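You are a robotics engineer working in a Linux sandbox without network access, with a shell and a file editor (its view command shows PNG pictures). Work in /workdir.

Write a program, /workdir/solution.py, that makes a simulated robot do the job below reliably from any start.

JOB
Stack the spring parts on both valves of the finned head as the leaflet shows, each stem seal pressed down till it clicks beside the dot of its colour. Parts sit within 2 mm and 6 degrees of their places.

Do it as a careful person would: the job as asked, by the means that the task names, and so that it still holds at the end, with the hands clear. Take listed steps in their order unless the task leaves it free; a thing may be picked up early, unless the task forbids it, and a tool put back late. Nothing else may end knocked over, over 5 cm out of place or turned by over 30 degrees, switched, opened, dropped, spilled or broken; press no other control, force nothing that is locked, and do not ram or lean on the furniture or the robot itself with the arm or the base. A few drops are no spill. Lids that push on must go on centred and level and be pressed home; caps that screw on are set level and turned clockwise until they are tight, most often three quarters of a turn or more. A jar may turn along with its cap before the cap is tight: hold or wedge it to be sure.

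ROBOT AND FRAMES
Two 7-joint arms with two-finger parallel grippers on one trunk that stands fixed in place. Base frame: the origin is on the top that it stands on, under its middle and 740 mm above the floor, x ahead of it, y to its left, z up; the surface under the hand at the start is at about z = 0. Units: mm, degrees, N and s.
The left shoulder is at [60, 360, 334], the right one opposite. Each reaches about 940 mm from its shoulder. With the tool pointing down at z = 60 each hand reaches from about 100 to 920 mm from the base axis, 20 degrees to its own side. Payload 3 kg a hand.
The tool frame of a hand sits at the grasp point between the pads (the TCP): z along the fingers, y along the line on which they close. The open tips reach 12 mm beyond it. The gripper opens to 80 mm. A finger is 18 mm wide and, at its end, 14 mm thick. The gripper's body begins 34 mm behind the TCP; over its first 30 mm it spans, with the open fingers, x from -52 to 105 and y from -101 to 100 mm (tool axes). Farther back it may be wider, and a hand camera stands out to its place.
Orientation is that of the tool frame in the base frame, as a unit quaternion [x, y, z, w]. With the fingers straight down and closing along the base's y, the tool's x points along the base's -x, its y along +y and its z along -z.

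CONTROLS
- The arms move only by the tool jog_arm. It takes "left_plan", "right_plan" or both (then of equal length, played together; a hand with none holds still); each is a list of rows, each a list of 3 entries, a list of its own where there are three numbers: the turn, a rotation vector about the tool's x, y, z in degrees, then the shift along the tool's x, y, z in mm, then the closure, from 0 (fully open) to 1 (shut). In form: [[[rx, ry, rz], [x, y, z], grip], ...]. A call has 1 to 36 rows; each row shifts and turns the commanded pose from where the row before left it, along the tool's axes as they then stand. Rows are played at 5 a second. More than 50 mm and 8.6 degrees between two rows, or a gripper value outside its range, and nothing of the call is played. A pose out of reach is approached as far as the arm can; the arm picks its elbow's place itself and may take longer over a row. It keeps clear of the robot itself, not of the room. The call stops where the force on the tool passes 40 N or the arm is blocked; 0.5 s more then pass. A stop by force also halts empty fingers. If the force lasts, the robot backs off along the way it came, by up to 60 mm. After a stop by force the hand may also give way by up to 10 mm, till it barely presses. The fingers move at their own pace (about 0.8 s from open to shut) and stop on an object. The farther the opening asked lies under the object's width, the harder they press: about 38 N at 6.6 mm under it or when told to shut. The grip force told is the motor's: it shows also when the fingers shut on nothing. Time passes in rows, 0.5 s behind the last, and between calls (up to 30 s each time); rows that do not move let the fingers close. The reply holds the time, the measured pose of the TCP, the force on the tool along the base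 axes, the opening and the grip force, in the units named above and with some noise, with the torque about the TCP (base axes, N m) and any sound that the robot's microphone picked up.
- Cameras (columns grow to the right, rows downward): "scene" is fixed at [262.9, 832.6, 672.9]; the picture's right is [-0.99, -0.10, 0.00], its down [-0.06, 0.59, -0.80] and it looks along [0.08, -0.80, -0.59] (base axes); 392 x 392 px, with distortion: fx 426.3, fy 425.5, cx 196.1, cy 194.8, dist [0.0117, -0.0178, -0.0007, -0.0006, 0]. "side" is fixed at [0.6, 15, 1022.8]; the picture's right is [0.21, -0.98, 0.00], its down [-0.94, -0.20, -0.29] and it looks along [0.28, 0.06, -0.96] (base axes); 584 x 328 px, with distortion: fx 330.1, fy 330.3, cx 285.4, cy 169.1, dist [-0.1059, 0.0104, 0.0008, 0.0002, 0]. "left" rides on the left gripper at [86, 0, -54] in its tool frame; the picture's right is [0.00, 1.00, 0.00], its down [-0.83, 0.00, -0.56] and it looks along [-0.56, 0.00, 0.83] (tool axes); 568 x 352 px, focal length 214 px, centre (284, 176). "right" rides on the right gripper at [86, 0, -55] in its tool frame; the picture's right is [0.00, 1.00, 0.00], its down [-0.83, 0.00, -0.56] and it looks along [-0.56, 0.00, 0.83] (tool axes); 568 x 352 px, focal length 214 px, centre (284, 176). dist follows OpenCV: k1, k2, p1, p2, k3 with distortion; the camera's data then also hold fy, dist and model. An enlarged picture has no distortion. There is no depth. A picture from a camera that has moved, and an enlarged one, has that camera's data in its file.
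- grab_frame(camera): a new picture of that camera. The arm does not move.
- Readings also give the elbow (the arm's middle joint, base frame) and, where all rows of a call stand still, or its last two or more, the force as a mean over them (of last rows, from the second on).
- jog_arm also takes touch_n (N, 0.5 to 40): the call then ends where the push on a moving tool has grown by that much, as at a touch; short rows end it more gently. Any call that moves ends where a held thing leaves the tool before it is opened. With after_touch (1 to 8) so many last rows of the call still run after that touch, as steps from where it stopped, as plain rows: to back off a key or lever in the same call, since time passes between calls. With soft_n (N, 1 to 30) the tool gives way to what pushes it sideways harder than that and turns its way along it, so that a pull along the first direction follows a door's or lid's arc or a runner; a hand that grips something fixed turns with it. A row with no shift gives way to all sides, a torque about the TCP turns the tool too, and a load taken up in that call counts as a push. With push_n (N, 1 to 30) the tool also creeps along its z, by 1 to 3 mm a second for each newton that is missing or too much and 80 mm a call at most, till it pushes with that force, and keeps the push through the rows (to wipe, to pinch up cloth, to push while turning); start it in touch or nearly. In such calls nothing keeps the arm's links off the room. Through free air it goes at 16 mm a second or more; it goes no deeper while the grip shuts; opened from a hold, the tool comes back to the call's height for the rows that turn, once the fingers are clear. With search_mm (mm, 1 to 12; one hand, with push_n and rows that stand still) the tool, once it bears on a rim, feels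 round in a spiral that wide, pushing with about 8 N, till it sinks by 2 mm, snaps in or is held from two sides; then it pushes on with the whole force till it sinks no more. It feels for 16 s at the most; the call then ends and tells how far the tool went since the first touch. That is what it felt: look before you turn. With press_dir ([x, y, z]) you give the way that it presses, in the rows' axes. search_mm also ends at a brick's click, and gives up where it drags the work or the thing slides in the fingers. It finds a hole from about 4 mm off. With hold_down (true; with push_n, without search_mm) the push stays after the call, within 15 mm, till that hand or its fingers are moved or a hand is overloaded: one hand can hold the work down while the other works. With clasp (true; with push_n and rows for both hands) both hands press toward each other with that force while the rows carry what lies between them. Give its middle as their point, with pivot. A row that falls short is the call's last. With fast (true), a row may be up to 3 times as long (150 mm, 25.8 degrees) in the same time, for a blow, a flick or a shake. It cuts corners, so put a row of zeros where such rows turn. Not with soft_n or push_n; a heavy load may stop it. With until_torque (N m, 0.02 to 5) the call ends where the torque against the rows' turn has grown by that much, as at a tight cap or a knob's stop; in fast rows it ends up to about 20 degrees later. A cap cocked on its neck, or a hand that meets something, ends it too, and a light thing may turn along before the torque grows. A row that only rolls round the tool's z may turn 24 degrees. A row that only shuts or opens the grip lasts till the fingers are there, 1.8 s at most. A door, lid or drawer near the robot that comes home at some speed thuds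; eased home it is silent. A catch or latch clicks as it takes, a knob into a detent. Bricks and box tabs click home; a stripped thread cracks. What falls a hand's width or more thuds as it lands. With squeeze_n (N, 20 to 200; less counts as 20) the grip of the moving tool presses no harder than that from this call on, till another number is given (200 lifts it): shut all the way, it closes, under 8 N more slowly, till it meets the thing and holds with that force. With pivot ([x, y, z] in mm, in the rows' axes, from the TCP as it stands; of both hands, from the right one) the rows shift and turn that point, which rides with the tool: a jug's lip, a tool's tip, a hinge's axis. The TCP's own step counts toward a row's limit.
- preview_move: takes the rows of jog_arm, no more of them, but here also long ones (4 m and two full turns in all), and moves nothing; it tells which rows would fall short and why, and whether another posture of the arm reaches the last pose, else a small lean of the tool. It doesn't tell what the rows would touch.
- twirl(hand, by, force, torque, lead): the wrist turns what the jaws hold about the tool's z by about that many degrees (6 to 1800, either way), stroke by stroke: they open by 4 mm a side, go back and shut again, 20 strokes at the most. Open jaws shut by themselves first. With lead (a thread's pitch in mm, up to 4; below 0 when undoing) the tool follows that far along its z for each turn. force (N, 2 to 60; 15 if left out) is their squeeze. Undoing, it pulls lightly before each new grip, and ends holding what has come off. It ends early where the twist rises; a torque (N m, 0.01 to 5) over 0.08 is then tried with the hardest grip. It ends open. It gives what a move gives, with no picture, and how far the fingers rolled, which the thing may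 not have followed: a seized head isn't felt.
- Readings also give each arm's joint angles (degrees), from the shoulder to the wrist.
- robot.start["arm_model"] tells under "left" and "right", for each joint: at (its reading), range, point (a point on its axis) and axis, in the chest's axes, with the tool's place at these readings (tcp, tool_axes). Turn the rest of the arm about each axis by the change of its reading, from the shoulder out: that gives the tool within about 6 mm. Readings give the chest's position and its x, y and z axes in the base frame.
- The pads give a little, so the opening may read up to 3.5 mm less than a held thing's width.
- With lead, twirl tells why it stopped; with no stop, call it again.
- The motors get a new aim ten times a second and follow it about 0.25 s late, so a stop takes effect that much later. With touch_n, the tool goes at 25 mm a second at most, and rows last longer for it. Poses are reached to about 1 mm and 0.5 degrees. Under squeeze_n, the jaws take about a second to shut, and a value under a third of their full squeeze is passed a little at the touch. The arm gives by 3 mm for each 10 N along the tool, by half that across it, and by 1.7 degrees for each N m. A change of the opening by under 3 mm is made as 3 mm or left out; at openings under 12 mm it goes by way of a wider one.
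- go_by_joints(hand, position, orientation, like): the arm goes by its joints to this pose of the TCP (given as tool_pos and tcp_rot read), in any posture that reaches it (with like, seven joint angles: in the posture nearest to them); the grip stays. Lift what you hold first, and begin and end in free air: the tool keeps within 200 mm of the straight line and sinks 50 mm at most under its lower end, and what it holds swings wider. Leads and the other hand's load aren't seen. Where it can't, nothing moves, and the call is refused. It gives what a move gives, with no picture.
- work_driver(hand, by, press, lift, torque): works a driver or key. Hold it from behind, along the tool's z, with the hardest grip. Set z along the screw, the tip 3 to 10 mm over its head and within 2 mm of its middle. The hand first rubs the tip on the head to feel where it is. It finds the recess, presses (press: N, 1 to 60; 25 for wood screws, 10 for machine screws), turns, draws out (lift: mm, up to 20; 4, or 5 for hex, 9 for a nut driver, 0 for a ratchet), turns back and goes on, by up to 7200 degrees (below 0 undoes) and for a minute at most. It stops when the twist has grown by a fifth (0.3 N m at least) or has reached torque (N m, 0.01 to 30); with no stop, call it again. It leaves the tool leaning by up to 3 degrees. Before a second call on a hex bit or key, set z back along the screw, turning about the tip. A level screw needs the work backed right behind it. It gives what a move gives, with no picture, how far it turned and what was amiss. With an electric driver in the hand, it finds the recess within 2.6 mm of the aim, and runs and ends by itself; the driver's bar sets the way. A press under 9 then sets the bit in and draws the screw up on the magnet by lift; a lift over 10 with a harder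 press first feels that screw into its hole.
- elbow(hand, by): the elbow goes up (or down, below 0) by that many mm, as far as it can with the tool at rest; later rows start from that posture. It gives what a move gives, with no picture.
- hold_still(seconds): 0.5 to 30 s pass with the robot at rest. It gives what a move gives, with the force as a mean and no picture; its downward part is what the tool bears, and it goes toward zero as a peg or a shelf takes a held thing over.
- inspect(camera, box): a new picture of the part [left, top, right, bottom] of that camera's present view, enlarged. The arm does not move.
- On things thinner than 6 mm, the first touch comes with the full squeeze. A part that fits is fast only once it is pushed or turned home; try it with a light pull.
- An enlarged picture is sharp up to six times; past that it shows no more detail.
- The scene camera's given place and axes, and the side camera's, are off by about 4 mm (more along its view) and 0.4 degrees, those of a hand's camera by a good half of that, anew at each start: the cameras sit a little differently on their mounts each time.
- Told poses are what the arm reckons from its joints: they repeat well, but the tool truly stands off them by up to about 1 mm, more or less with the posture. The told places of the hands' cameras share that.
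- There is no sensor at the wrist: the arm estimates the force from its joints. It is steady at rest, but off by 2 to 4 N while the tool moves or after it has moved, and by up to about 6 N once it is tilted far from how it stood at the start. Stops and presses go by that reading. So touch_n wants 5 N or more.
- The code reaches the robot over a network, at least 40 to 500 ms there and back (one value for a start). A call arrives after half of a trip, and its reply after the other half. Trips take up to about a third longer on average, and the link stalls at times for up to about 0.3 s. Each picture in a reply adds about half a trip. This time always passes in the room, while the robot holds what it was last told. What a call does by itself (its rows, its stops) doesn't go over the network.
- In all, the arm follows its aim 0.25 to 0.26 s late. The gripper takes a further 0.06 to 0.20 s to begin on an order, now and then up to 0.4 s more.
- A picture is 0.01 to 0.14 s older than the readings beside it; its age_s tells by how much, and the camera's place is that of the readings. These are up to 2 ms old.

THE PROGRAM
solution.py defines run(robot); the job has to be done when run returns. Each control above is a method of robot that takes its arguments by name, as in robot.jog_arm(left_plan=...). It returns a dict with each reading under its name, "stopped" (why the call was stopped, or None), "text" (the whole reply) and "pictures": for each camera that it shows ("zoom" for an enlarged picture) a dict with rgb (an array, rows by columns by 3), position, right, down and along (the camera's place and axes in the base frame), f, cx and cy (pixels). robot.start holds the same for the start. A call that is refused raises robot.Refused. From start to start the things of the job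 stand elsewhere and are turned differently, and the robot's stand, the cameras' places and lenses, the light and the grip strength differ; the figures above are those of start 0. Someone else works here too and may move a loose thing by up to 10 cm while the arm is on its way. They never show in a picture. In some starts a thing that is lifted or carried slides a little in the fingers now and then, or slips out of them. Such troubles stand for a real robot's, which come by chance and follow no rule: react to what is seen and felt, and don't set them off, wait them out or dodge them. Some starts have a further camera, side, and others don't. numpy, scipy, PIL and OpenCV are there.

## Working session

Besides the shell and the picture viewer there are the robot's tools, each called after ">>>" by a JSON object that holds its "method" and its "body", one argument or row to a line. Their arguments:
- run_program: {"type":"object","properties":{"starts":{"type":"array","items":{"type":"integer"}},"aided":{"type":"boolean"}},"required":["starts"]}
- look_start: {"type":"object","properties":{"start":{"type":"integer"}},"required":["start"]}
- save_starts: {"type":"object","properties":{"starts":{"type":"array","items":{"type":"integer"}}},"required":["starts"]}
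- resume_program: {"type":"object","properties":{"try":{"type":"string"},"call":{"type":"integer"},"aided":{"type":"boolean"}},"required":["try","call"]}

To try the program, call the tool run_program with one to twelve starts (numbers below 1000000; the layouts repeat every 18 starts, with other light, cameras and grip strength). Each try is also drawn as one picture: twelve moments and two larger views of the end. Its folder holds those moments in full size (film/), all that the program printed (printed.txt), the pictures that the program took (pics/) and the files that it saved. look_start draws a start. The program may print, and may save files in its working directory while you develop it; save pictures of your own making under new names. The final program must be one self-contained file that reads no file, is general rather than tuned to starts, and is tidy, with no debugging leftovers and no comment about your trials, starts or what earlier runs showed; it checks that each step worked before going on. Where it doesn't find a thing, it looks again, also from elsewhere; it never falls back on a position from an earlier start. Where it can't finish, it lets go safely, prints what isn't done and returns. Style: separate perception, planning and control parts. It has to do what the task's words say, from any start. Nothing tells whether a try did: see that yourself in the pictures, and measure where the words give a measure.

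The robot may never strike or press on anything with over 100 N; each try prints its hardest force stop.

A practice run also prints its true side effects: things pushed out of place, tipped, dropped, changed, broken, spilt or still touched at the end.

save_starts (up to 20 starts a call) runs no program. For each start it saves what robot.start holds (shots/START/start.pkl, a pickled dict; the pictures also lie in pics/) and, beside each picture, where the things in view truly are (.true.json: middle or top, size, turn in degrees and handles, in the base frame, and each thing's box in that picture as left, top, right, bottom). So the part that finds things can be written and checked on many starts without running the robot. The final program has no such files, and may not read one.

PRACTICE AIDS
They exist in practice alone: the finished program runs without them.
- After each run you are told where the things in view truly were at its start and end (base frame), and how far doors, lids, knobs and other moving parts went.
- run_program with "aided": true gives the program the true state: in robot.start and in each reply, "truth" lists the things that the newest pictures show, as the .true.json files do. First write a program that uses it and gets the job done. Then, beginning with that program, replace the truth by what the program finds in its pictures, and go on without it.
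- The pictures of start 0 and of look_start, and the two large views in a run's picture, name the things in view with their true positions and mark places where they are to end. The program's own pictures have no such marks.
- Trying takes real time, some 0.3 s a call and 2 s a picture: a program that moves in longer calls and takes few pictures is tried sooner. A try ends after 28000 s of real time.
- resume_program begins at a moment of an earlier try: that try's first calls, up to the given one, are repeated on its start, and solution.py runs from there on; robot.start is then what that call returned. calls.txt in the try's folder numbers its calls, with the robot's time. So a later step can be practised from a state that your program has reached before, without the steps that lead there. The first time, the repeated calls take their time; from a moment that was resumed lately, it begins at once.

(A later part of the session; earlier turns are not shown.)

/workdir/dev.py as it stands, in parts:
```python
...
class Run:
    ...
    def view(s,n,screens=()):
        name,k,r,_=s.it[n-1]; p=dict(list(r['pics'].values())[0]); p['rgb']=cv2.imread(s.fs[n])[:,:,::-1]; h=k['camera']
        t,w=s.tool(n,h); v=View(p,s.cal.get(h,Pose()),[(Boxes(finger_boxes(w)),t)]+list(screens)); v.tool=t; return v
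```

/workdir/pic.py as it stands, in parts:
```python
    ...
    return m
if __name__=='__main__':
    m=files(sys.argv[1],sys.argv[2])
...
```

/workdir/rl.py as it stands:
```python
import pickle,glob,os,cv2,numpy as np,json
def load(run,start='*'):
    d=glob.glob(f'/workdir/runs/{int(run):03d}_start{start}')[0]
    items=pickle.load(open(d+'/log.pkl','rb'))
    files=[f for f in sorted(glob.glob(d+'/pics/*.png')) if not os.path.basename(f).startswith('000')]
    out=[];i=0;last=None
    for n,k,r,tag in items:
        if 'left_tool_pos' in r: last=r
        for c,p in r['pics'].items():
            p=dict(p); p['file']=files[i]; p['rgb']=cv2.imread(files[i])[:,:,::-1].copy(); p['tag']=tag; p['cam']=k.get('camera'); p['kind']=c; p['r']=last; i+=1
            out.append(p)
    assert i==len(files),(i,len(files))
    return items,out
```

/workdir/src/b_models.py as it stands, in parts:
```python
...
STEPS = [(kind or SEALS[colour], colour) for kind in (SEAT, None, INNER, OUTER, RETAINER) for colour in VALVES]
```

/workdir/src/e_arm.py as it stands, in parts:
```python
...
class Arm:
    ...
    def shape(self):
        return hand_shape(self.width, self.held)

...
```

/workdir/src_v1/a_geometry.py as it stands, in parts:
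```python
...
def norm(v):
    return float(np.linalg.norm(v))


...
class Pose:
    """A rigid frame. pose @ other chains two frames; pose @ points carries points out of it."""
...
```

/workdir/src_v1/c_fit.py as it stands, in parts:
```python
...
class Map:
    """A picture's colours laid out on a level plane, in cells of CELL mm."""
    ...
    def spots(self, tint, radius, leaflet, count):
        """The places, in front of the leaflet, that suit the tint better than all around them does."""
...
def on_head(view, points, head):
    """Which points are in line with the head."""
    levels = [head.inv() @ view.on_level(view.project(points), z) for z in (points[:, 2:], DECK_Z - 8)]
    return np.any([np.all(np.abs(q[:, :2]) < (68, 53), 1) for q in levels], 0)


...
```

>>> {"method": "run_program", "body": {
  "starts": [0,1,3,4,7,8,10,14],
  "aided": true
}}

```text
start 0: the program ran to its end; ended at 280 s after 212 calls; force stops 0; side effects: none; picture: runs/020_start0/film.png
truly, at the start (base frame, mm): finned head middle [193.0, 26.0, 54.0], turned 162.0 degrees; spring seat middle [222.0, 205.0, 16.0], turned -90.0 degrees; inner spring middle [229.0, -141.0, 23.0], turned -98.0 degrees; outer spring middle [220.0, -210.0, 25.0], turned -98.0 degrees; spring retainer middle [222.0, 315.0, 16.0], turned -90.0 degrees; spring seat middle [278.0, 205.0, 16.0], turned -90.0 degrees; inner spring middle [285.0, -149.0, 23.0], turned -98.0 degrees; outer spring middle [275.0, -218.0, 25.0], turned -98.0 degrees; spring retainer middle [278.0, 315.0, 16.0], turned -90.0 degrees; green stem seal middle [222.0, 260.0, 11.0], turned -90.0 degrees; red stem seal middle [278.0, 260.0, 11.0], turned -90.0 degrees; spring leaflet middle [516.0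, 94.0, 133.0], turned -73.0 degrees; seal tray middle [250.0, 260.0, 9.0], turned -90.0 degrees
truly, at the end (base frame, mm): finned head middle [273.0, 18.0, 54.0], turned 165.0 degrees; spring seat middle [211.0, 176.0, 13.0], turned -93.0 degrees; inner spring middle [229.0, -141.0, 23.0], turned -98.0 degrees; outer spring middle [220.0, -210.0, 25.0], turned -98.0 degrees; spring retainer middle [222.0, 316.0, 16.0], turned -90.0 degrees; spring seat middle [278.0, 206.0, 16.0], turned -90.0 degrees; inner spring middle [285.0, -149.0, 23.0], turned -98.0 degrees; outer spring middle [275.0, -218.0, 25.0], turned -98.0 degrees; spring retainer middle [269.0, 270.0, 12.0], turned -92.0 degrees; green stem seal middle [223.0, 244.0, 11.0], turned -89.0 degrees; red stem seal middle [261.0, 229.0, 11.0], turned -79.0 degrees; spring tray middle [252.0, -180.0, 8.0], turned -98.0 degrees; seal tray middle [250.0, 260.0, 9.0], turned -90.0 degrees; spring leaflet middle [516.0, 94.0, 133.0], turned -73.0 degrees

start 1: the program ran to its end; ended at 418 s after 299 calls; force stops 0; side effects: none; picture: runs/020_start1/film.png
truly, at the start (base frame, mm): finned head middle [283.0, -3.0, 54.0], turned 54.0 degrees; spring seat middle [272.0, 155.0, 16.0], turned -90.0 degrees; inner spring middle [259.0, -226.0, 23.0], turned -93.0 degrees; outer spring middle [255.0, -295.0, 25.0], turned -93.0 degrees; spring retainer middle [272.0, 265.0, 16.0], turned -90.0 degrees; spring seat middle [328.0, 155.0, 16.0], turned -90.0 degrees; inner spring middle [315.0, -229.0, 23.0], turned -93.0 degrees; outer spring middle [311.0, -298.0, 25.0], turned -93.0 degrees; spring retainer middle [328.0, 265.0, 16.0], turned -90.0 degrees; green stem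 seal middle [272.0, 210.0, 11.0], turned -90.0 degrees; red stem seal middle [328.0, 210.0, 11.0], turned -90.0 degrees; spring leaflet middle [556.0, -34.0, 133.0], turned -75.0 degrees
truly, at the end (base frame, mm): finned head middle [283.0, -3.0, 54.0], turned 54.0 degrees; spring seat middle [276.0, 148.0, 16.0], turned -95.0 degrees; inner spring middle [290.0, -110.0, 11.0], turned 4.0 degrees; outer spring middle [268.0, -260.0, 20.0], turned -158.0 degrees; spring retainer middle [271.0, 264.0, 16.0], turned -90.0 degrees; spring seat middle [315.0, 101.0, 3.0], turned -59.0 degrees; inner spring middle [314.0, -228.0, 23.0], turned -93.0 degrees; outer spring middle [320.0, -262.0, 20.0], turned 4.0 degrees; spring retainer middle [322.0, 224.0, 12.0], turned -90.0 degrees; green stem seal middle [245.0, 194.0, 11.0], turned -31.0 degrees; red stem seal middle [327.0, 208.0, 11.0], turned -92.0 degrees; spring leaflet middle [556.0, -34.0, 133.0], turned -75.0 degrees; seal tray middle [299.0, 209.0, 9.0], turned -90.0 degrees; spring tray middle [285.0, -262.0, 8.0], turned -93.0 degrees

start 3: the program ran to its end; ended at 447 s after 323 calls; force stops 0; side effects: none; picture: runs/020_start3/film.png
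truly, at the start (base frame, mm): finned head middle [321.0, -95.0, 54.0], turned -22.0 degrees; spring seat middle [276.0, 55.0, 16.0], turned -87.0 degrees; inner spring middle [270.0, -305.0, 23.0], turned -76.0 degrees; outer spring middle [287.0, -373.0, 25.0], turned -76.0 degrees; spring retainer middle [271.0, 165.0, 16.0], turned -87.0 degrees; spring seat middle [332.0, 57.0, 16.0], turned -87.0 degrees; inner spring middle [325.0, -292.0, 23.0], turned -76.0 degrees; outer spring middle [342.0, -360.0, 25.0], turned -76.0 degrees; spring retainer middle [327.0, 167.0, 16.0], turned -87.0 degrees; green stem seal middle [273.0, 110.0, 11.0], turned -87.0 degrees; red stem seal middle [329.0, 112.0, 11.0], turned -87.0 degrees; spring leaflet middle [561.0, -68.0, 133.0], turned -80.0 degrees; spring tray middle [306.0, -332.0, 8.0], turned -76.0 degrees; seal tray middle [301.0, 111.0, 9.0], turned -87.0 degrees
truly, at the end (base frame, mm): finned head middle [321.0, -95.0, 54.0], turned -22.0 degrees; spring seat middle [282.0, 50.0, 16.0], turned -93.0 degrees; inner spring middle [278.0, -258.0, 20.0], turned 41.0 degrees; outer spring middle [303.0, -394.0, 20.0], turned -27.0 degrees; spring retainer middle [277.0, 124.0, 12.0], turned -84.0 degrees; spring seat middle [324.0, 9.0, 6.0], turned 9.0 degrees; inner spring middle [325.0, -292.0, 23.0], turned -76.0 degrees; outer spring middle [336.0, -318.0, 25.0], turned -76.0 degrees; spring retainer middle [335.0, 128.0, 10.0], turned -67.0 degrees; green stem seal middle [273.0, 109.0, 11.0], turned -87.0 degrees; red stem seal middle [328.0, 107.0, 16.0], turned -97.0 degrees; spring tray middle [306.0, -332.0, 8.0], turned -76.0 degrees; spring leaflet middle [561.0, -68.0, 133.0], turned -80.0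 degrees; seal tray middle [301.0, 111.0, 9.0], turned -88.0 degrees

start 4: the program ran to its end; ended at 382 s after 315 calls; force stops 0; side effects: none; picture: runs/020_start4/film.png
truly, at the start (base frame, mm): finned head middle [261.0, -9.0, 54.0], turned -10.0 degrees; spring seat middle [272.0, 155.0, 16.0], turned -90.0 degrees; inner spring middle [284.0, -232.0, 23.0], turned -79.0 degrees; outer spring middle [297.0, -301.0, 25.0], turned -79.0 degrees; spring retainer middle [272.0, 265.0, 16.0], turned -90.0 degrees; spring seat middle [328.0, 155.0, 16.0], turned -90.0 degrees; inner spring middle [339.0, -221.0, 23.0], turned -79.0 degrees; outer spring middle [352.0, -290.0, 25.0], turned -79.0 degrees; spring retainer middle [328.0, 265.0, 16.0], turned -90.0 degrees; green stem seal middle [272.0, 210.0, 11.0], turned -90.0 degrees; red stem seal middle [328.0, 210.0, 11.0], turned -90.0 degrees; spring leaflet middle [574.0, 79.0, 133.0], turned -87.0 degrees; seal tray middle [300.0, 210.0, 9.0], turned -90.0 degrees
truly, at the end (base frame, mm): finned head middle [261.0, -9.0, 54.0], turned -10.0 degrees; spring seat middle [271.0, 154.0, 16.0], turned -90.0 degrees; inner spring middle [295.0, -197.0, 16.0], turned 4.0 degrees; outer spring middle [220.0, -175.0, 15.0], turned -11.0 degrees; spring retainer middle [270.0, 253.0, 13.0], turned -86.0 degrees; spring seat middle [323.0, 147.0, 16.0], turned -87.0 degrees; inner spring middle [338.0, -178.0, 16.0], turned -79.0 degrees; outer spring middle [360.0, -214.0, 20.0], turned 11.0 degrees; spring retainer middle [327.0, 264.0, 16.0], turned -90.0 degrees; green stem seal middle [246.0, 216.0, 14.0], turned -64.0 degrees; red stem seal middle [308.0, 182.0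, 12.0], turned 145.0 degrees; spring tray middle [318.0, -261.0, 8.0], turned -79.0 degrees; spring leaflet middle [574.0, 79.0, 133.0], turned -87.0 degrees; seal tray middle [299.0, 209.0, 9.0], turned -90.0 degrees
truly, parts that move: blue mailer left front ear turns from 90 (shut) to 0 (open) degrees: -0 at the start, -0 to -0 on the way, -0 at the end; blue mailer left outer wall turns from 90 (shut) to 0 (open) degrees: -0 at the start, -0 to -0 on the way, -0 at the end; blue mailer right inner wall turns from 90 (shut) to 0 (open) degrees: 0 at the start, 0 to 0 on the way, 0 at the end; blue mailer right outer wall turns from 90 (shut) to 0 (open) degrees: -0 at the start, -0 to -0 on the way, -0 at the end

start 7: the program ran to its end; ended at 408 s after 279 calls; force stops 0; side effects: none; picture: runs/020_start7/film.png
truly, at the start (base frame, mm): finned head middle [282.0, -105.0, 54.0], turned 3.0 degrees; spring seat middle [272.0, 55.0, 16.0], turned -90.0 degrees; inner spring middle [260.0, -275.0, 23.0], turned -94.0 degrees; outer spring middle [255.0, -344.0, 25.0], turned -94.0 degrees; spring retainer middle [272.0, 165.0, 16.0], turned -90.0 degrees; spring seat middle [328.0, 55.0, 16.0], turned -90.0 degrees; inner spring middle [316.0, -279.0, 23.0], turned -94.0 degrees; outer spring middle [311.0, -348.0, 25.0], turned -94.0 degrees; spring retainer middle [328.0, 165.0, 16.0], turned -90.0 degrees; green stem seal middle [272.0, 110.0, 11.0], turned -90.0 degrees; red stem seal middle [328.0, 110.0, 11.0], turned -90.0 degrees; spring leaflet middle [521.0, -174.0, 133.0], turned -83.0 degrees; spring tray middle [285.0, -311.0, 8.0], turned -94.0 degrees; seal tray middle [300.0, 110.0, 9.0], turned -90.0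 degrees
truly, at the end (base frame, mm): finned head middle [282.0, -105.0, 54.0], turned 3.0 degrees; spring seat middle [269.0, 55.0, 16.0], turned -90.0 degrees; inner spring middle [260.0, -275.0, 23.0], turned -94.0 degrees; outer spring middle [255.0, -318.0, 25.0], turned -101.0 degrees; spring retainer middle [274.0, 100.0, 12.0], turned -65.0 degrees; spring seat middle [325.0, 48.0, 16.0], turned -92.0 degrees; inner spring middle [316.0, -279.0, 23.0], turned -94.0 degrees; outer spring middle [312.0, -309.0, 25.0], turned -94.0 degrees; spring retainer middle [320.0, 149.0, 10.0], turned -88.0 degrees; green stem seal middle [256.0, 31.0, 11.0], turned -111.0 degrees; red stem seal middle [326.0, 110.0, 15.0], turned -92.0 degrees; seal tray middle [298.0, 110.0, 9.0], turned -90.0 degrees; spring leaflet middle [521.0, -174.0, 133.0], turned -83.0 degrees

start 8: the program ran to its end; ended at 433 s after 318 calls; force stops 0; side effects: none; picture: runs/020_start8/film.png
truly, at the start (base frame, mm): finned head middle [259.0, 8.0, 54.0], turned 72.0 degrees; spring seat middle [272.0, 155.0, 16.0], turned -90.0 degrees; inner spring middle [253.0, -178.0, 23.0], turned -93.0 degrees; outer spring middle [249.0, -248.0, 25.0], turned -93.0 degrees; spring retainer middle [272.0, 265.0, 16.0], turned -90.0 degrees; spring seat middle [328.0, 155.0, 16.0], turned -90.0 degrees; inner spring middle [309.0, -181.0, 23.0], turned -93.0 degrees; outer spring middle [305.0, -251.0, 25.0], turned -93.0 degrees; spring retainer middle [328.0, 265.0, 16.0], turned -90.0 degrees; green stem seal middle [272.0, 210.0, 11.0], turned -90.0 degrees; red stem seal middle [328.0, 210.0, 11.0], turned -90.0 degrees; spring leaflet middle [564.0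, -18.0, 133.0], turned -94.0 degrees; seal tray middle [300.0, 210.0, 9.0], turned -90.0 degrees; spring tray middle [279.0, -215.0, 8.0], turned -93.0 degrees
truly, at the end (base frame, mm): finned head middle [259.0, 8.0, 54.0], turned 72.0 degrees; spring seat middle [268.0, 143.0, 15.0], turned -82.0 degrees; inner spring middle [255.0, -145.0, 16.0], turned -4.0 degrees; outer spring middle [238.0, -276.0, 20.0], turned -22.0 degrees; spring retainer middle [354.0, 264.0, 13.0], turned -91.0 degrees; spring seat middle [327.0, 155.0, 16.0], turned -88.0 degrees; inner spring middle [331.0, -172.0, 19.0], turned -70.0 degrees; outer spring middle [361.0, -250.0, 20.0], turned -93.0 degrees; spring retainer middle [331.0, 266.0, 18.0], turned -90.0 degrees; green stem seal middle [271.0, 209.0, 15.0], turned -87.0 degrees; red stem seal middle [295.0, 136.0, 12.0], turned -102.0 degrees; spring tray middle [279.0, -214.0, 8.0], turned -93.0 degrees; spring leaflet middle [564.0, -18.0, 133.0], turned -94.0 degrees

start 10: the program ran to its end; ended at 492 s after 331 calls; force stops 0; side effects: exhaust outer spring on the floor; picture: runs/020_start10/film.png
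truly, at the start (base frame, mm): finned head middle [306.0, -11.0, 54.0], turned 73.0 degrees; spring seat middle [222.0, 155.0, 16.0], turned -90.0 degrees; inner spring middle [221.0, -211.0, 23.0], turned -80.0 degrees; outer spring middle [233.0, -280.0, 25.0], turned -80.0 degrees; spring retainer middle [222.0, 265.0, 16.0], turned -90.0 degrees; spring seat middle [278.0, 155.0, 16.0], turned -90.0 degrees; inner spring middle [276.0, -201.0, 23.0], turned -80.0 degrees; outer spring middle [288.0, -270.0, 25.0], turned -80.0 degrees; spring retainer middle [278.0, 265.0, 16.0], turned -90.0 degrees; green stem seal middle [222.0, 210.0, 11.0], turned -90.0 degrees; red stem seal middle [278.0, 210.0, 11.0], turned -90.0 degrees; spring leaflet middle [528.0, -74.0, 133.0], turned -81.0 degrees; spring tray middle [255.0, -240.0, 8.0], turned -80.0 degrees; seal tray middle [250.0, 210.0, 9.0], turned -90.0 degrees
truly, at the end (base frame, mm): finned head middle [306.0, -11.0, 54.0], turned 73.0 degrees; spring seat middle [244.0, 129.0, 12.0], turned -81.0 degrees; inner spring middle [240.0, -206.0, 16.0], turned 7.0 degrees; outer spring middle [241.0, -251.0, 25.0], turned -80.0 degrees; spring retainer middle [231.0, 234.0, 10.0], turned -90.0 degrees; spring seat middle [278.0, 157.0, 17.0], turned -90.0 degrees; inner spring middle [291.0, -181.0, 16.0], turned -169.0 degrees; outer spring middle [527.0, -648.0, -725.0], turned 107.0 degrees; spring retainer middle [279.0, 265.0, 16.0], turned -90.0 degrees; green stem seal middle [223.0, 210.0, 11.0], turned -91.0 degrees; red stem seal middle [299.0, 98.0, 7.0], turned -151.0 degrees; spring tray middle [255.0, -240.0, 8.0], turned -80.0 degrees; spring leaflet middle [528.0, -74.0, 133.0], turned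 -81.0 degrees

start 14: the program ran to its end; ended at 285 s after 228 calls; force stops 0; side effects: none; picture: runs/020_start14/film.png
truly, at the start (base frame, mm): finned head middle [185.0, 61.0, 54.0], turned 74.0 degrees; spring seat middle [227.0, 206.0, 16.0], turned -91.0 degrees; inner spring middle [232.0, -202.0, 23.0], turned -59.0 degrees; outer spring middle [267.0, -262.0, 25.0], turned -59.0 degrees; spring retainer middle [230.0, 316.0, 16.0], turned -91.0 degrees; spring seat middle [283.0, 205.0, 16.0], turned -91.0 degrees; inner spring middle [280.0, -174.0, 23.0], turned -59.0 degrees; outer spring middle [315.0, -234.0, 25.0], turned -59.0 degrees; spring retainer middle [286.0, 315.0, 16.0], turned -91.0 degrees; green stem seal middle [229.0, 261.0, 11.0], turned -91.0 degrees; red stem seal middle [285.0, 260.0, 11.0], turned -91.0 degrees; spring leaflet middle [515.0, 98.0, 133.0], turned -87.0 degrees; seal tray middle [257.0, 261.0, 9.0], turned -91.0 degrees; spring tray middle [273.0, -218.0, 8.0], turned -59.0 degrees
truly, at the end (base frame, mm): finned head middle [273.0, 64.0, 54.0], turned 73.0 degrees; spring seat middle [210.0, 152.0, 3.0], turned -139.0 degrees; inner spring middle [232.0, -202.0, 23.0], turned -59.0 degrees; outer spring middle [267.0, -262.0, 25.0], turned -59.0 degrees; spring retainer middle [210.0, 203.0, 13.0], turned -87.0 degrees; spring seat middle [284.0, 205.0, 17.0], turned -91.0 degrees; inner spring middle [280.0, -174.0, 23.0], turned -59.0 degrees; outer spring middle [315.0, -234.0, 25.0], turned -59.0 degrees; spring retainer middle [353.0, 317.0, 5.0], turned -89.0 degrees; green stem seal middle [186.0, 57.0, 6.0], turned -64.0 degrees; red stem seal middle [250.0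, 206.0, 11.0], turned -66.0 degrees; seal tray middle [256.0, 261.0, 9.0], turned -91.0 degrees; spring leaflet middle [515.0, 98.0, 133.0], turned -87.0 degrees; spring tray middle [273.0, -218.0, 8.0], turned -59.0 degrees
```

```bash
cd /workdir && cat > dd.py <<'E'
from dev import *
K={k.name:k for k,_ in STEPS}
def samples(runs=(20,)):
    out=[]
    for run in runs:
        for d in sorted(glob.glob(f'/workdir/runs/{run:03d}_start*'),key=lambda d:int(d.split('start')[1])):
            st=int(d.split('start')[1]); R=Run(run,st)
            for r in pickle.load(open(d+'/drops.pkl','rb')):
                R.cal[r['arm']]=Pose(*r['corr']); r['R']=R; r['st']=st; r['k']=K[r['kind']]; out.append(r)
    return out
if __name__=='__main__':
    S=samples(); ims=[]
    for i,r in enumerate(S):
        t=r['truth']; print(i,r['st'],r['kind'],t and (t['centre'],t['tilt'],t['yaw']),len(r['near']))
        if r['near']:
            v=r['R'].view(r['near'][0]); im=v.rgb[:,108:460,::-1].astype(np.uint8).copy(); im=cv2.resize(im,(200,200),interpolation=cv2.INTER_AREA)
            cv2.putText(im,'%d t%s'%(i,t['tilt']),(3,16),0,.55,(255,0,255),2); ims.append(im)
    while len(ims)%10: ims.append(ims[0]*0)
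    cv2.imwrite('v/a.png',np.vstack([np.hstack(ims[i:i+10]) for i in range(0,len(ims),10)]))
E
python dd.py | awk '{printf "%s | ", $0; if (NR%2==0) print ""}'
```

```text
0 0 spring seat ([211.0, 176.0, 13.0], 20, -93.0) 2 | 1 0 red stem seal ([262.0, 229.0, 11.0], 0, -79.0) 2 | 
2 0 spring retainer ([222.0, 315.0, 16.0], 0, -90.0) 0 | 3 0 green stem seal ([223.0, 244.0, 11.0], 0, -89.0) 2 | 
4 0 spring retainer ([269.0, 270.0, 12.0], 22, -92.0) 2 | 5 1 spring retainer ([272.0, 265.0, 16.0], 0, -90.0) 2 | 
6 1 spring seat ([276.0, 150.0, 16.0], 32, -95.0) 2 | 7 1 spring seat ([315.0, 101.0, 3.0], 0, -59.0) 2 | 
8 1 green stem seal ([245.0, 194.0, 11.0], 178, -31.0) 2 | 9 1 spring retainer ([323.0, 224.0, 11.0], 21, -91.0) 2 | 
10 1 outer spring ([279.0, -260.0, 20.0], 90, -159.0) 2 | 11 1 inner spring ([290.0, -110.0, 11.0], 90, 4.0) 2 | 
12 1 outer spring ([321.0, -262.0, 20.0], 90, 4.0) 2 | 13 3 spring seat ([324.0, 9.0, 6.0], 158, 9.0) 2 | 
14 3 green stem seal ([273.0, 110.0, 11.0], 0, -88.0) 2 | 15 3 spring retainer ([333.0, 124.0, 15.0], 48, -71.0) 2 | 
16 3 spring retainer ([277.0, 124.0, 12.0], 24, -83.0) 2 | 17 3 red stem seal ([327.0, 107.0, 16.0], 48, -97.0) 2 | 
18 3 spring seat ([282.0, 50.0, 16.0], 34, -93.0) 2 | 19 3 outer spring ([336.0, -319.0, 25.0], 0, -76.0) 2 | 
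20 3 inner spring ([325.0, -292.0, 23.0], 0, -76.0) 2 | 21 3 outer spring ([303.0, -394.0, 20.0], 90, -27.0) 0 | 
22 4 green stem seal ([247.0, 218.0, 14.0], 28, -62.0) 2 | 23 4 spring retainer ([327.0, 265.0, 16.0], 0, -90.0) 2 | 
24 4 red stem seal ([309.0, 183.0, 12.0], 114, 145.0) 2 | 25 4 spring seat ([271.0, 154.0, 16.0], 0, -89.0) 2 | 
26 4 spring seat ([323.0, 147.0, 16.0], 34, -87.0) 2 | 27 4 inner spring ([305.0, -194.0, 18.0], 81, 4.0) 2 | 
28 4 inner spring ([341.0, -196.0, 16.0], 90, -79.0) 2 | 29 4 outer spring ([220.0, -175.0, 15.0], 90, -11.0) 2 | 
30 4 outer spring ([360.0, -214.0, 20.0], 90, 11.0) 2 | 31 7 green stem seal ([255.0, 32.0, 14.0], 28, -115.0) 2 | 
32 7 spring retainer ([275.0, 100.0, 12.0], 36, -65.0) 2 | 33 7 red stem seal ([327.0, 110.0, 15.0], 16, -92.0) 2 | 
34 7 spring retainer ([321.0, 149.0, 10.0], 8, -88.0) 2 | 35 7 spring seat ([325.0, 48.0, 16.0], 35, -92.0) 2 | 
36 7 outer spring ([255.0, -318.0, 25.0], 0, -101.0) 2 | 37 7 outer spring ([312.0, -309.0, 25.0], 0, -94.0) 2 | 
38 8 spring seat ([270.0, 146.0, 16.0], 34, -82.0) 2 | 39 8 spring seat ([327.0, 156.0, 17.0], 11, -90.0) 2 | 
40 8 green stem seal ([271.0, 209.0, 15.0], 17, -87.0) 2 | 41 8 red stem seal ([295.0, 136.0, 12.0], 114, -102.0) 2 | 
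42 8 spring retainer ([354.0, 264.0, 13.0], 11, -91.0) 2 | 43 8 inner spring ([309.0, -181.0, 23.0], 0, -93.0) 2 | 
44 8 outer spring ([305.0, -251.0, 25.0], 0, -93.0) 2 | 45 8 inner spring ([331.0, -172.0, 19.0], 78, -70.0) 2 | 
46 8 outer spring ([361.0, -250.0, 20.0], 0, -93.0) 2 | 47 10 red stem seal ([299.0, 98.0, 7.0], 90, -151.0) 2 | 
48 10 green stem seal ([223.0, 211.0, 11.0], 0, -91.0) 2 | 49 10 spring retainer ([279.0, 265.0, 16.0], 0, -90.0) 2 | 
50 10 spring retainer ([231.0, 234.0, 10.0], 0, -90.0) 2 | 51 10 spring seat ([278.0, 157.0, 17.0], 11, -91.0) 2 | 
52 10 spring seat ([244.0, 129.0, 12.0], 17, -81.0) 2 | 53 10 outer spring ([527.0, -648.0, -725.0], 90, 107.0) 0 | 
54 10 inner spring ([291.0, -182.0, 16.0], 90, -169.0) 2 | 55 10 inner spring ([240.0, -207.0, 16.0], 90, 7.0) 2 | 
56 10 outer spring ([241.0, -251.0, 25.0], 0, -80.0) 2 | 57 14 spring seat ([210.0, 152.0, 3.0], 0, -139.0) 2 | 
58 14 green stem seal ([186.0, 57.0, 6.0], 0, -64.0) 2 | 59 14 red stem seal ([250.0, 206.0, 11.0], 0, -66.0) 2 | 
60 14 spring retainer ([210.0, 203.0, 13.0], 39, -88.0) 2 | 61 14 spring seat ([284.0, 205.0, 17.0], 10, -91.0) 2 | 
62 14 spring retainer ([353.0, 317.0, 5.0], 0, -89.0) 2 | 
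```

View /workdir/v/a.png

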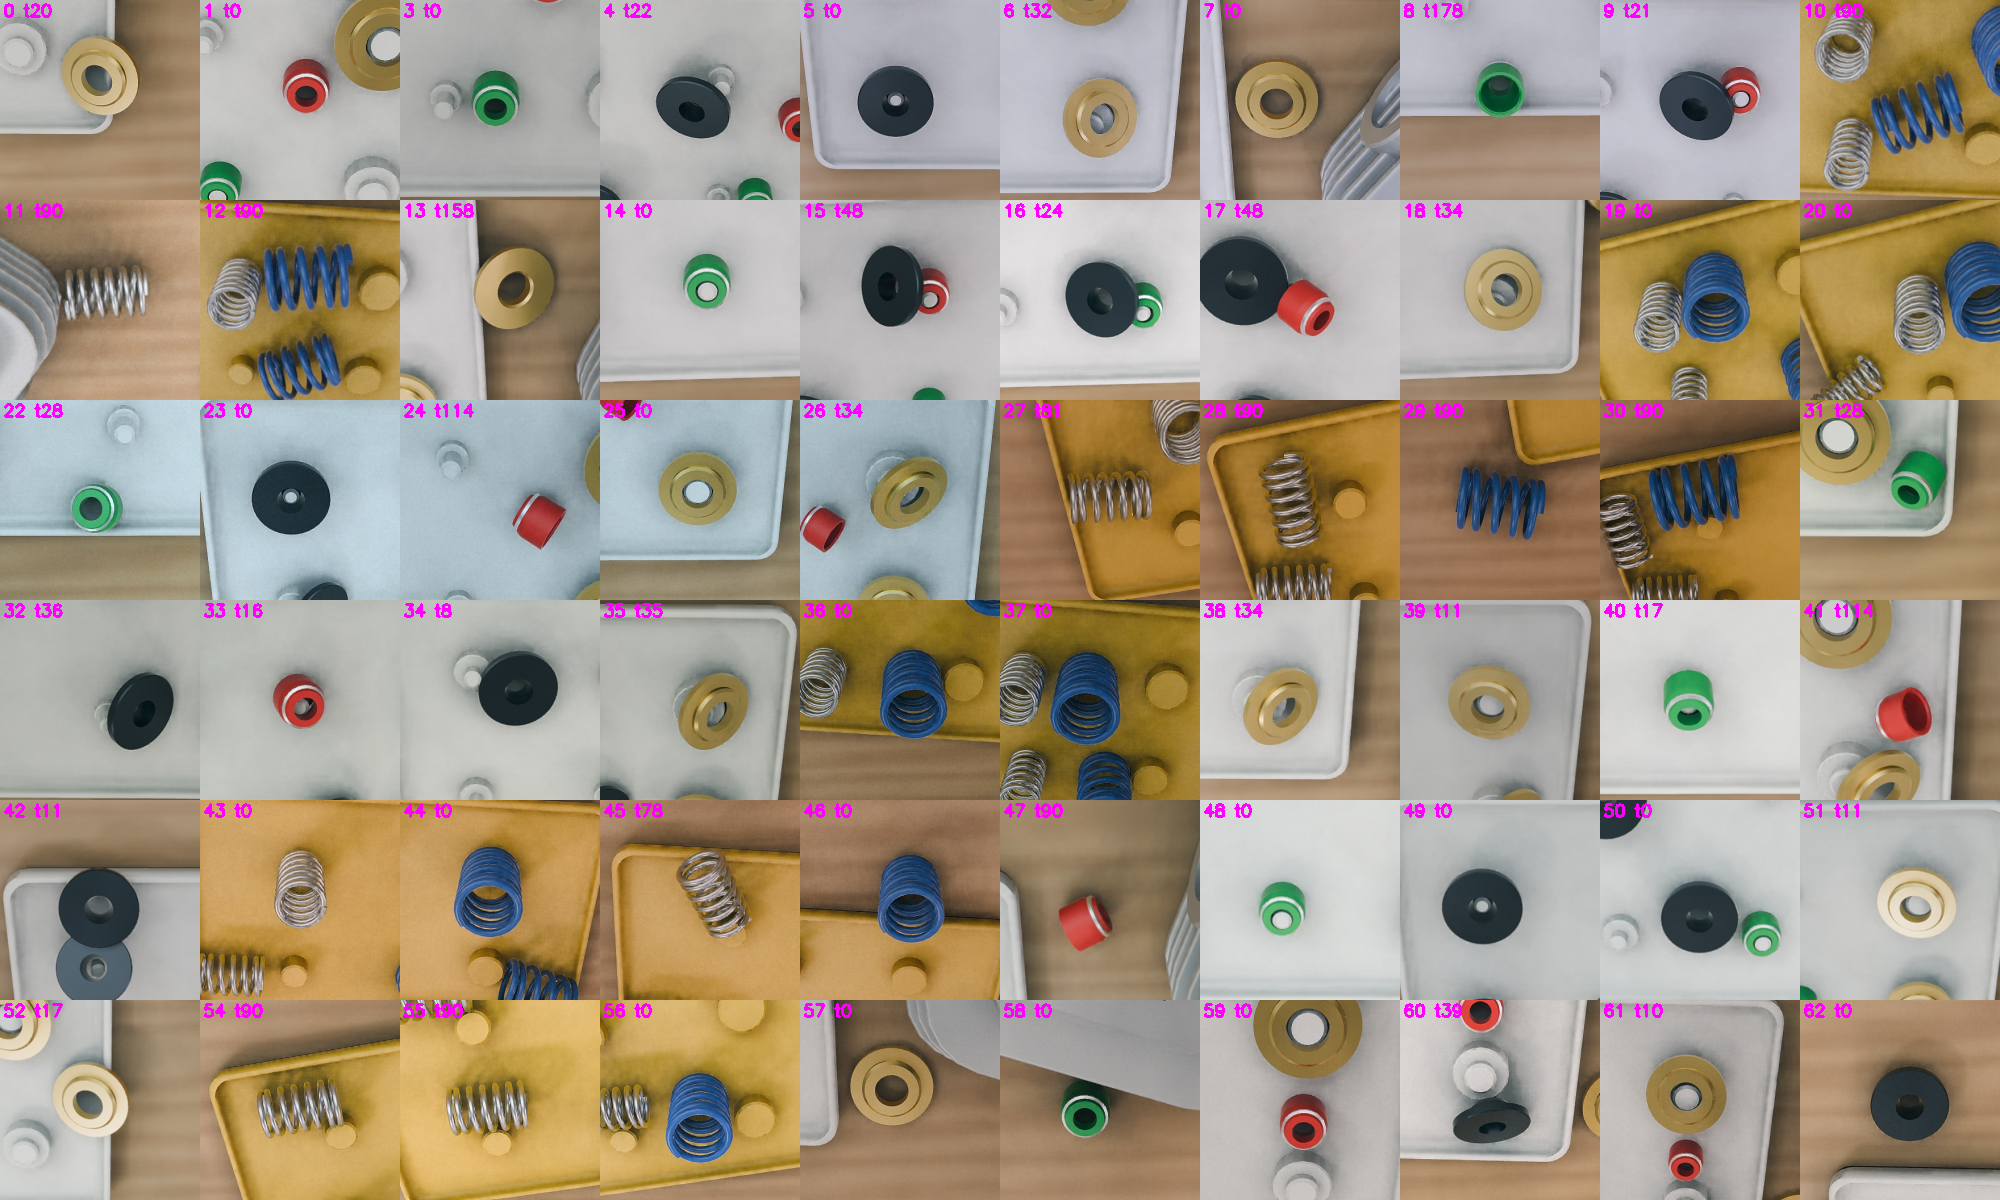

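```bash
cd /workdir && cat > t_s.py <<'E'
from dd import *
S=samples()
for i,r in enumerate(S):
    t=r['truth']; k=r['k']
    if not r['near']: continue
    c=np.array(t['centre']); o=[]
    others=[np.array(x['centre']) for x in r['all'] if x['name']==k.name and norm(np.array(x['centre'])-c)>5]
    for n in r['far']:
        v=r['R'].view(n); sp,con=Map(v,k.stock_z).spots(k.tint,k.shape.radius,Pose(*r['leaflet']),30)
        keep=~on_head(v,sp,Pose(*r['head'])) if len(sp) else []
        keep=[j for j in range(len(sp)) if all(norm((sp[j]-q)[:2])>k.shape.radius for q in others)]
        sp,con=sp[keep],con[keep]
        d=np.linalg.norm((sp-c)[:,:2],axis=1); j=d.argmin() if len(d) else -1
        o.append('rank %d/%d d %.0f con %.2f'%(j,len(d),d[j],con[j]) if j>=0 and d[j]<20 else 'MISS (%d)'%len(d))
    if any('MISS' in x or 'rank 0' not in x for x in o): print(i,r['st'],k.name,c,t['tilt'],o)
E
python t_s.py
```

```text
0 0 spring seat [211. 176.  13.] 20 ['rank 2/5 d 7 con 0.08', 'rank 1/6 d 4 con 0.11']
1 0 red stem seal [262. 229.  11.] 0 ['rank 1/2 d 1 con 0.42', 'rank 1/2 d 1 con 0.42']
6 1 spring seat [276. 150.  16.] 32 ['rank 2/5 d 6 con 0.06', 'rank 0/4 d 3 con 0.13']
7 1 spring seat [315. 101.   3.] 0 ['rank 1/5 d 6 con 0.11', 'rank 1/4 d 3 con 0.11']
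11 1 inner spring [ 290. -110.   11.] 90 ['MISS (7)', 'rank 1/6 d 3 con 0.03']
13 3 spring seat [324.   9.   6.] 158 ['rank 1/9 d 5 con 0.11', 'MISS (4)']
14 3 green stem seal [273. 110.  11.] 0 ['rank 1/9 d 1 con 0.13', 'rank 1/9 d 2 con 0.11']
17 3 red stem seal [327. 107.  16.] 48 ['rank 0/2 d 3 con 0.48', 'rank 1/2 d 3 con 0.60']
23 4 spring retainer [327. 265.  16.] 0 ['MISS (6)', 'rank 4/7 d 4 con 0.02']
27 4 inner spring [ 305. -194.   18.] 81 ['rank 1/6 d 2 con 0.19', 'rank 0/3 d 1 con 0.10']
28 4 inner spring [ 341. -196.   16.] 90 ['rank 2/5 d 4 con 0.11', 'rank 0/5 d 2 con 0.17']
31 7 green stem seal [255.  32.  14.] 28 ['rank 1/11 d 1 con 0.36', 'rank 0/8 d 2 con 0.50']
33 7 red stem seal [327. 110.  15.] 16 ['rank 1/2 d 1 con 0.17', 'rank 1/2 d 1 con 0.24']
35 7 spring seat [325.  48.  16.] 35 ['rank 0/9 d 6 con 0.13', 'rank 2/6 d 6 con 0.05']
38 8 spring seat [270. 146.  16.] 34 ['rank 2/6 d 4 con 0.07', 'rank 0/5 d 2 con 0.11']
40 8 green stem seal [271. 209.  15.] 17 ['rank 1/5 d 1 con 0.18', 'rank 1/5 d 1 con 0.19']
42 8 spring retainer [354. 264.  13.] 11 ['MISS (4)', 'MISS (2)']
45 8 inner spring [ 331. -172.   19.] 78 ['rank 1/7 d 2 con 0.13', 'rank 0/5 d 5 con 0.15']
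48 10 green stem seal [223. 211.  11.] 0 ['rank 1/5 d 1 con 0.09', 'rank 1/10 d 1 con 0.12']
52 10 spring seat [244. 129.  12.] 17 ['rank 1/7 d 7 con 0.11', 'rank 1/5 d 9 con 0.10']
54 10 inner spring [ 291. -182.   16.] 90 ['rank 1/9 d 2 con 0.23', 'rank 0/4 d 1 con 0.23']
55 10 inner spring [ 240. -207.   16.] 90 ['rank 1/7 d 4 con 0.16', 'rank 0/4 d 2 con 0.21']
57 14 spring seat [210. 152.   3.] 0 ['rank 0/6 d 10 con 0.13', 'rank 2/6 d 3 con 0.09']
58 14 green stem seal [186.  57.   6.] 0 ['rank 0/9 d 1 con 0.52', 'rank 1/9 d 1 con 0.63']
59 14 red stem seal [250. 206.  11.] 0 ['rank 1/4 d 3 con 0.40', 'rank 1/2 d 0 con 0.53']
61 14 spring seat [284. 205.  17.] 10 ['rank 1/4 d 4 con 0.11', 'rank 1/5 d 1 con 0.10']
```

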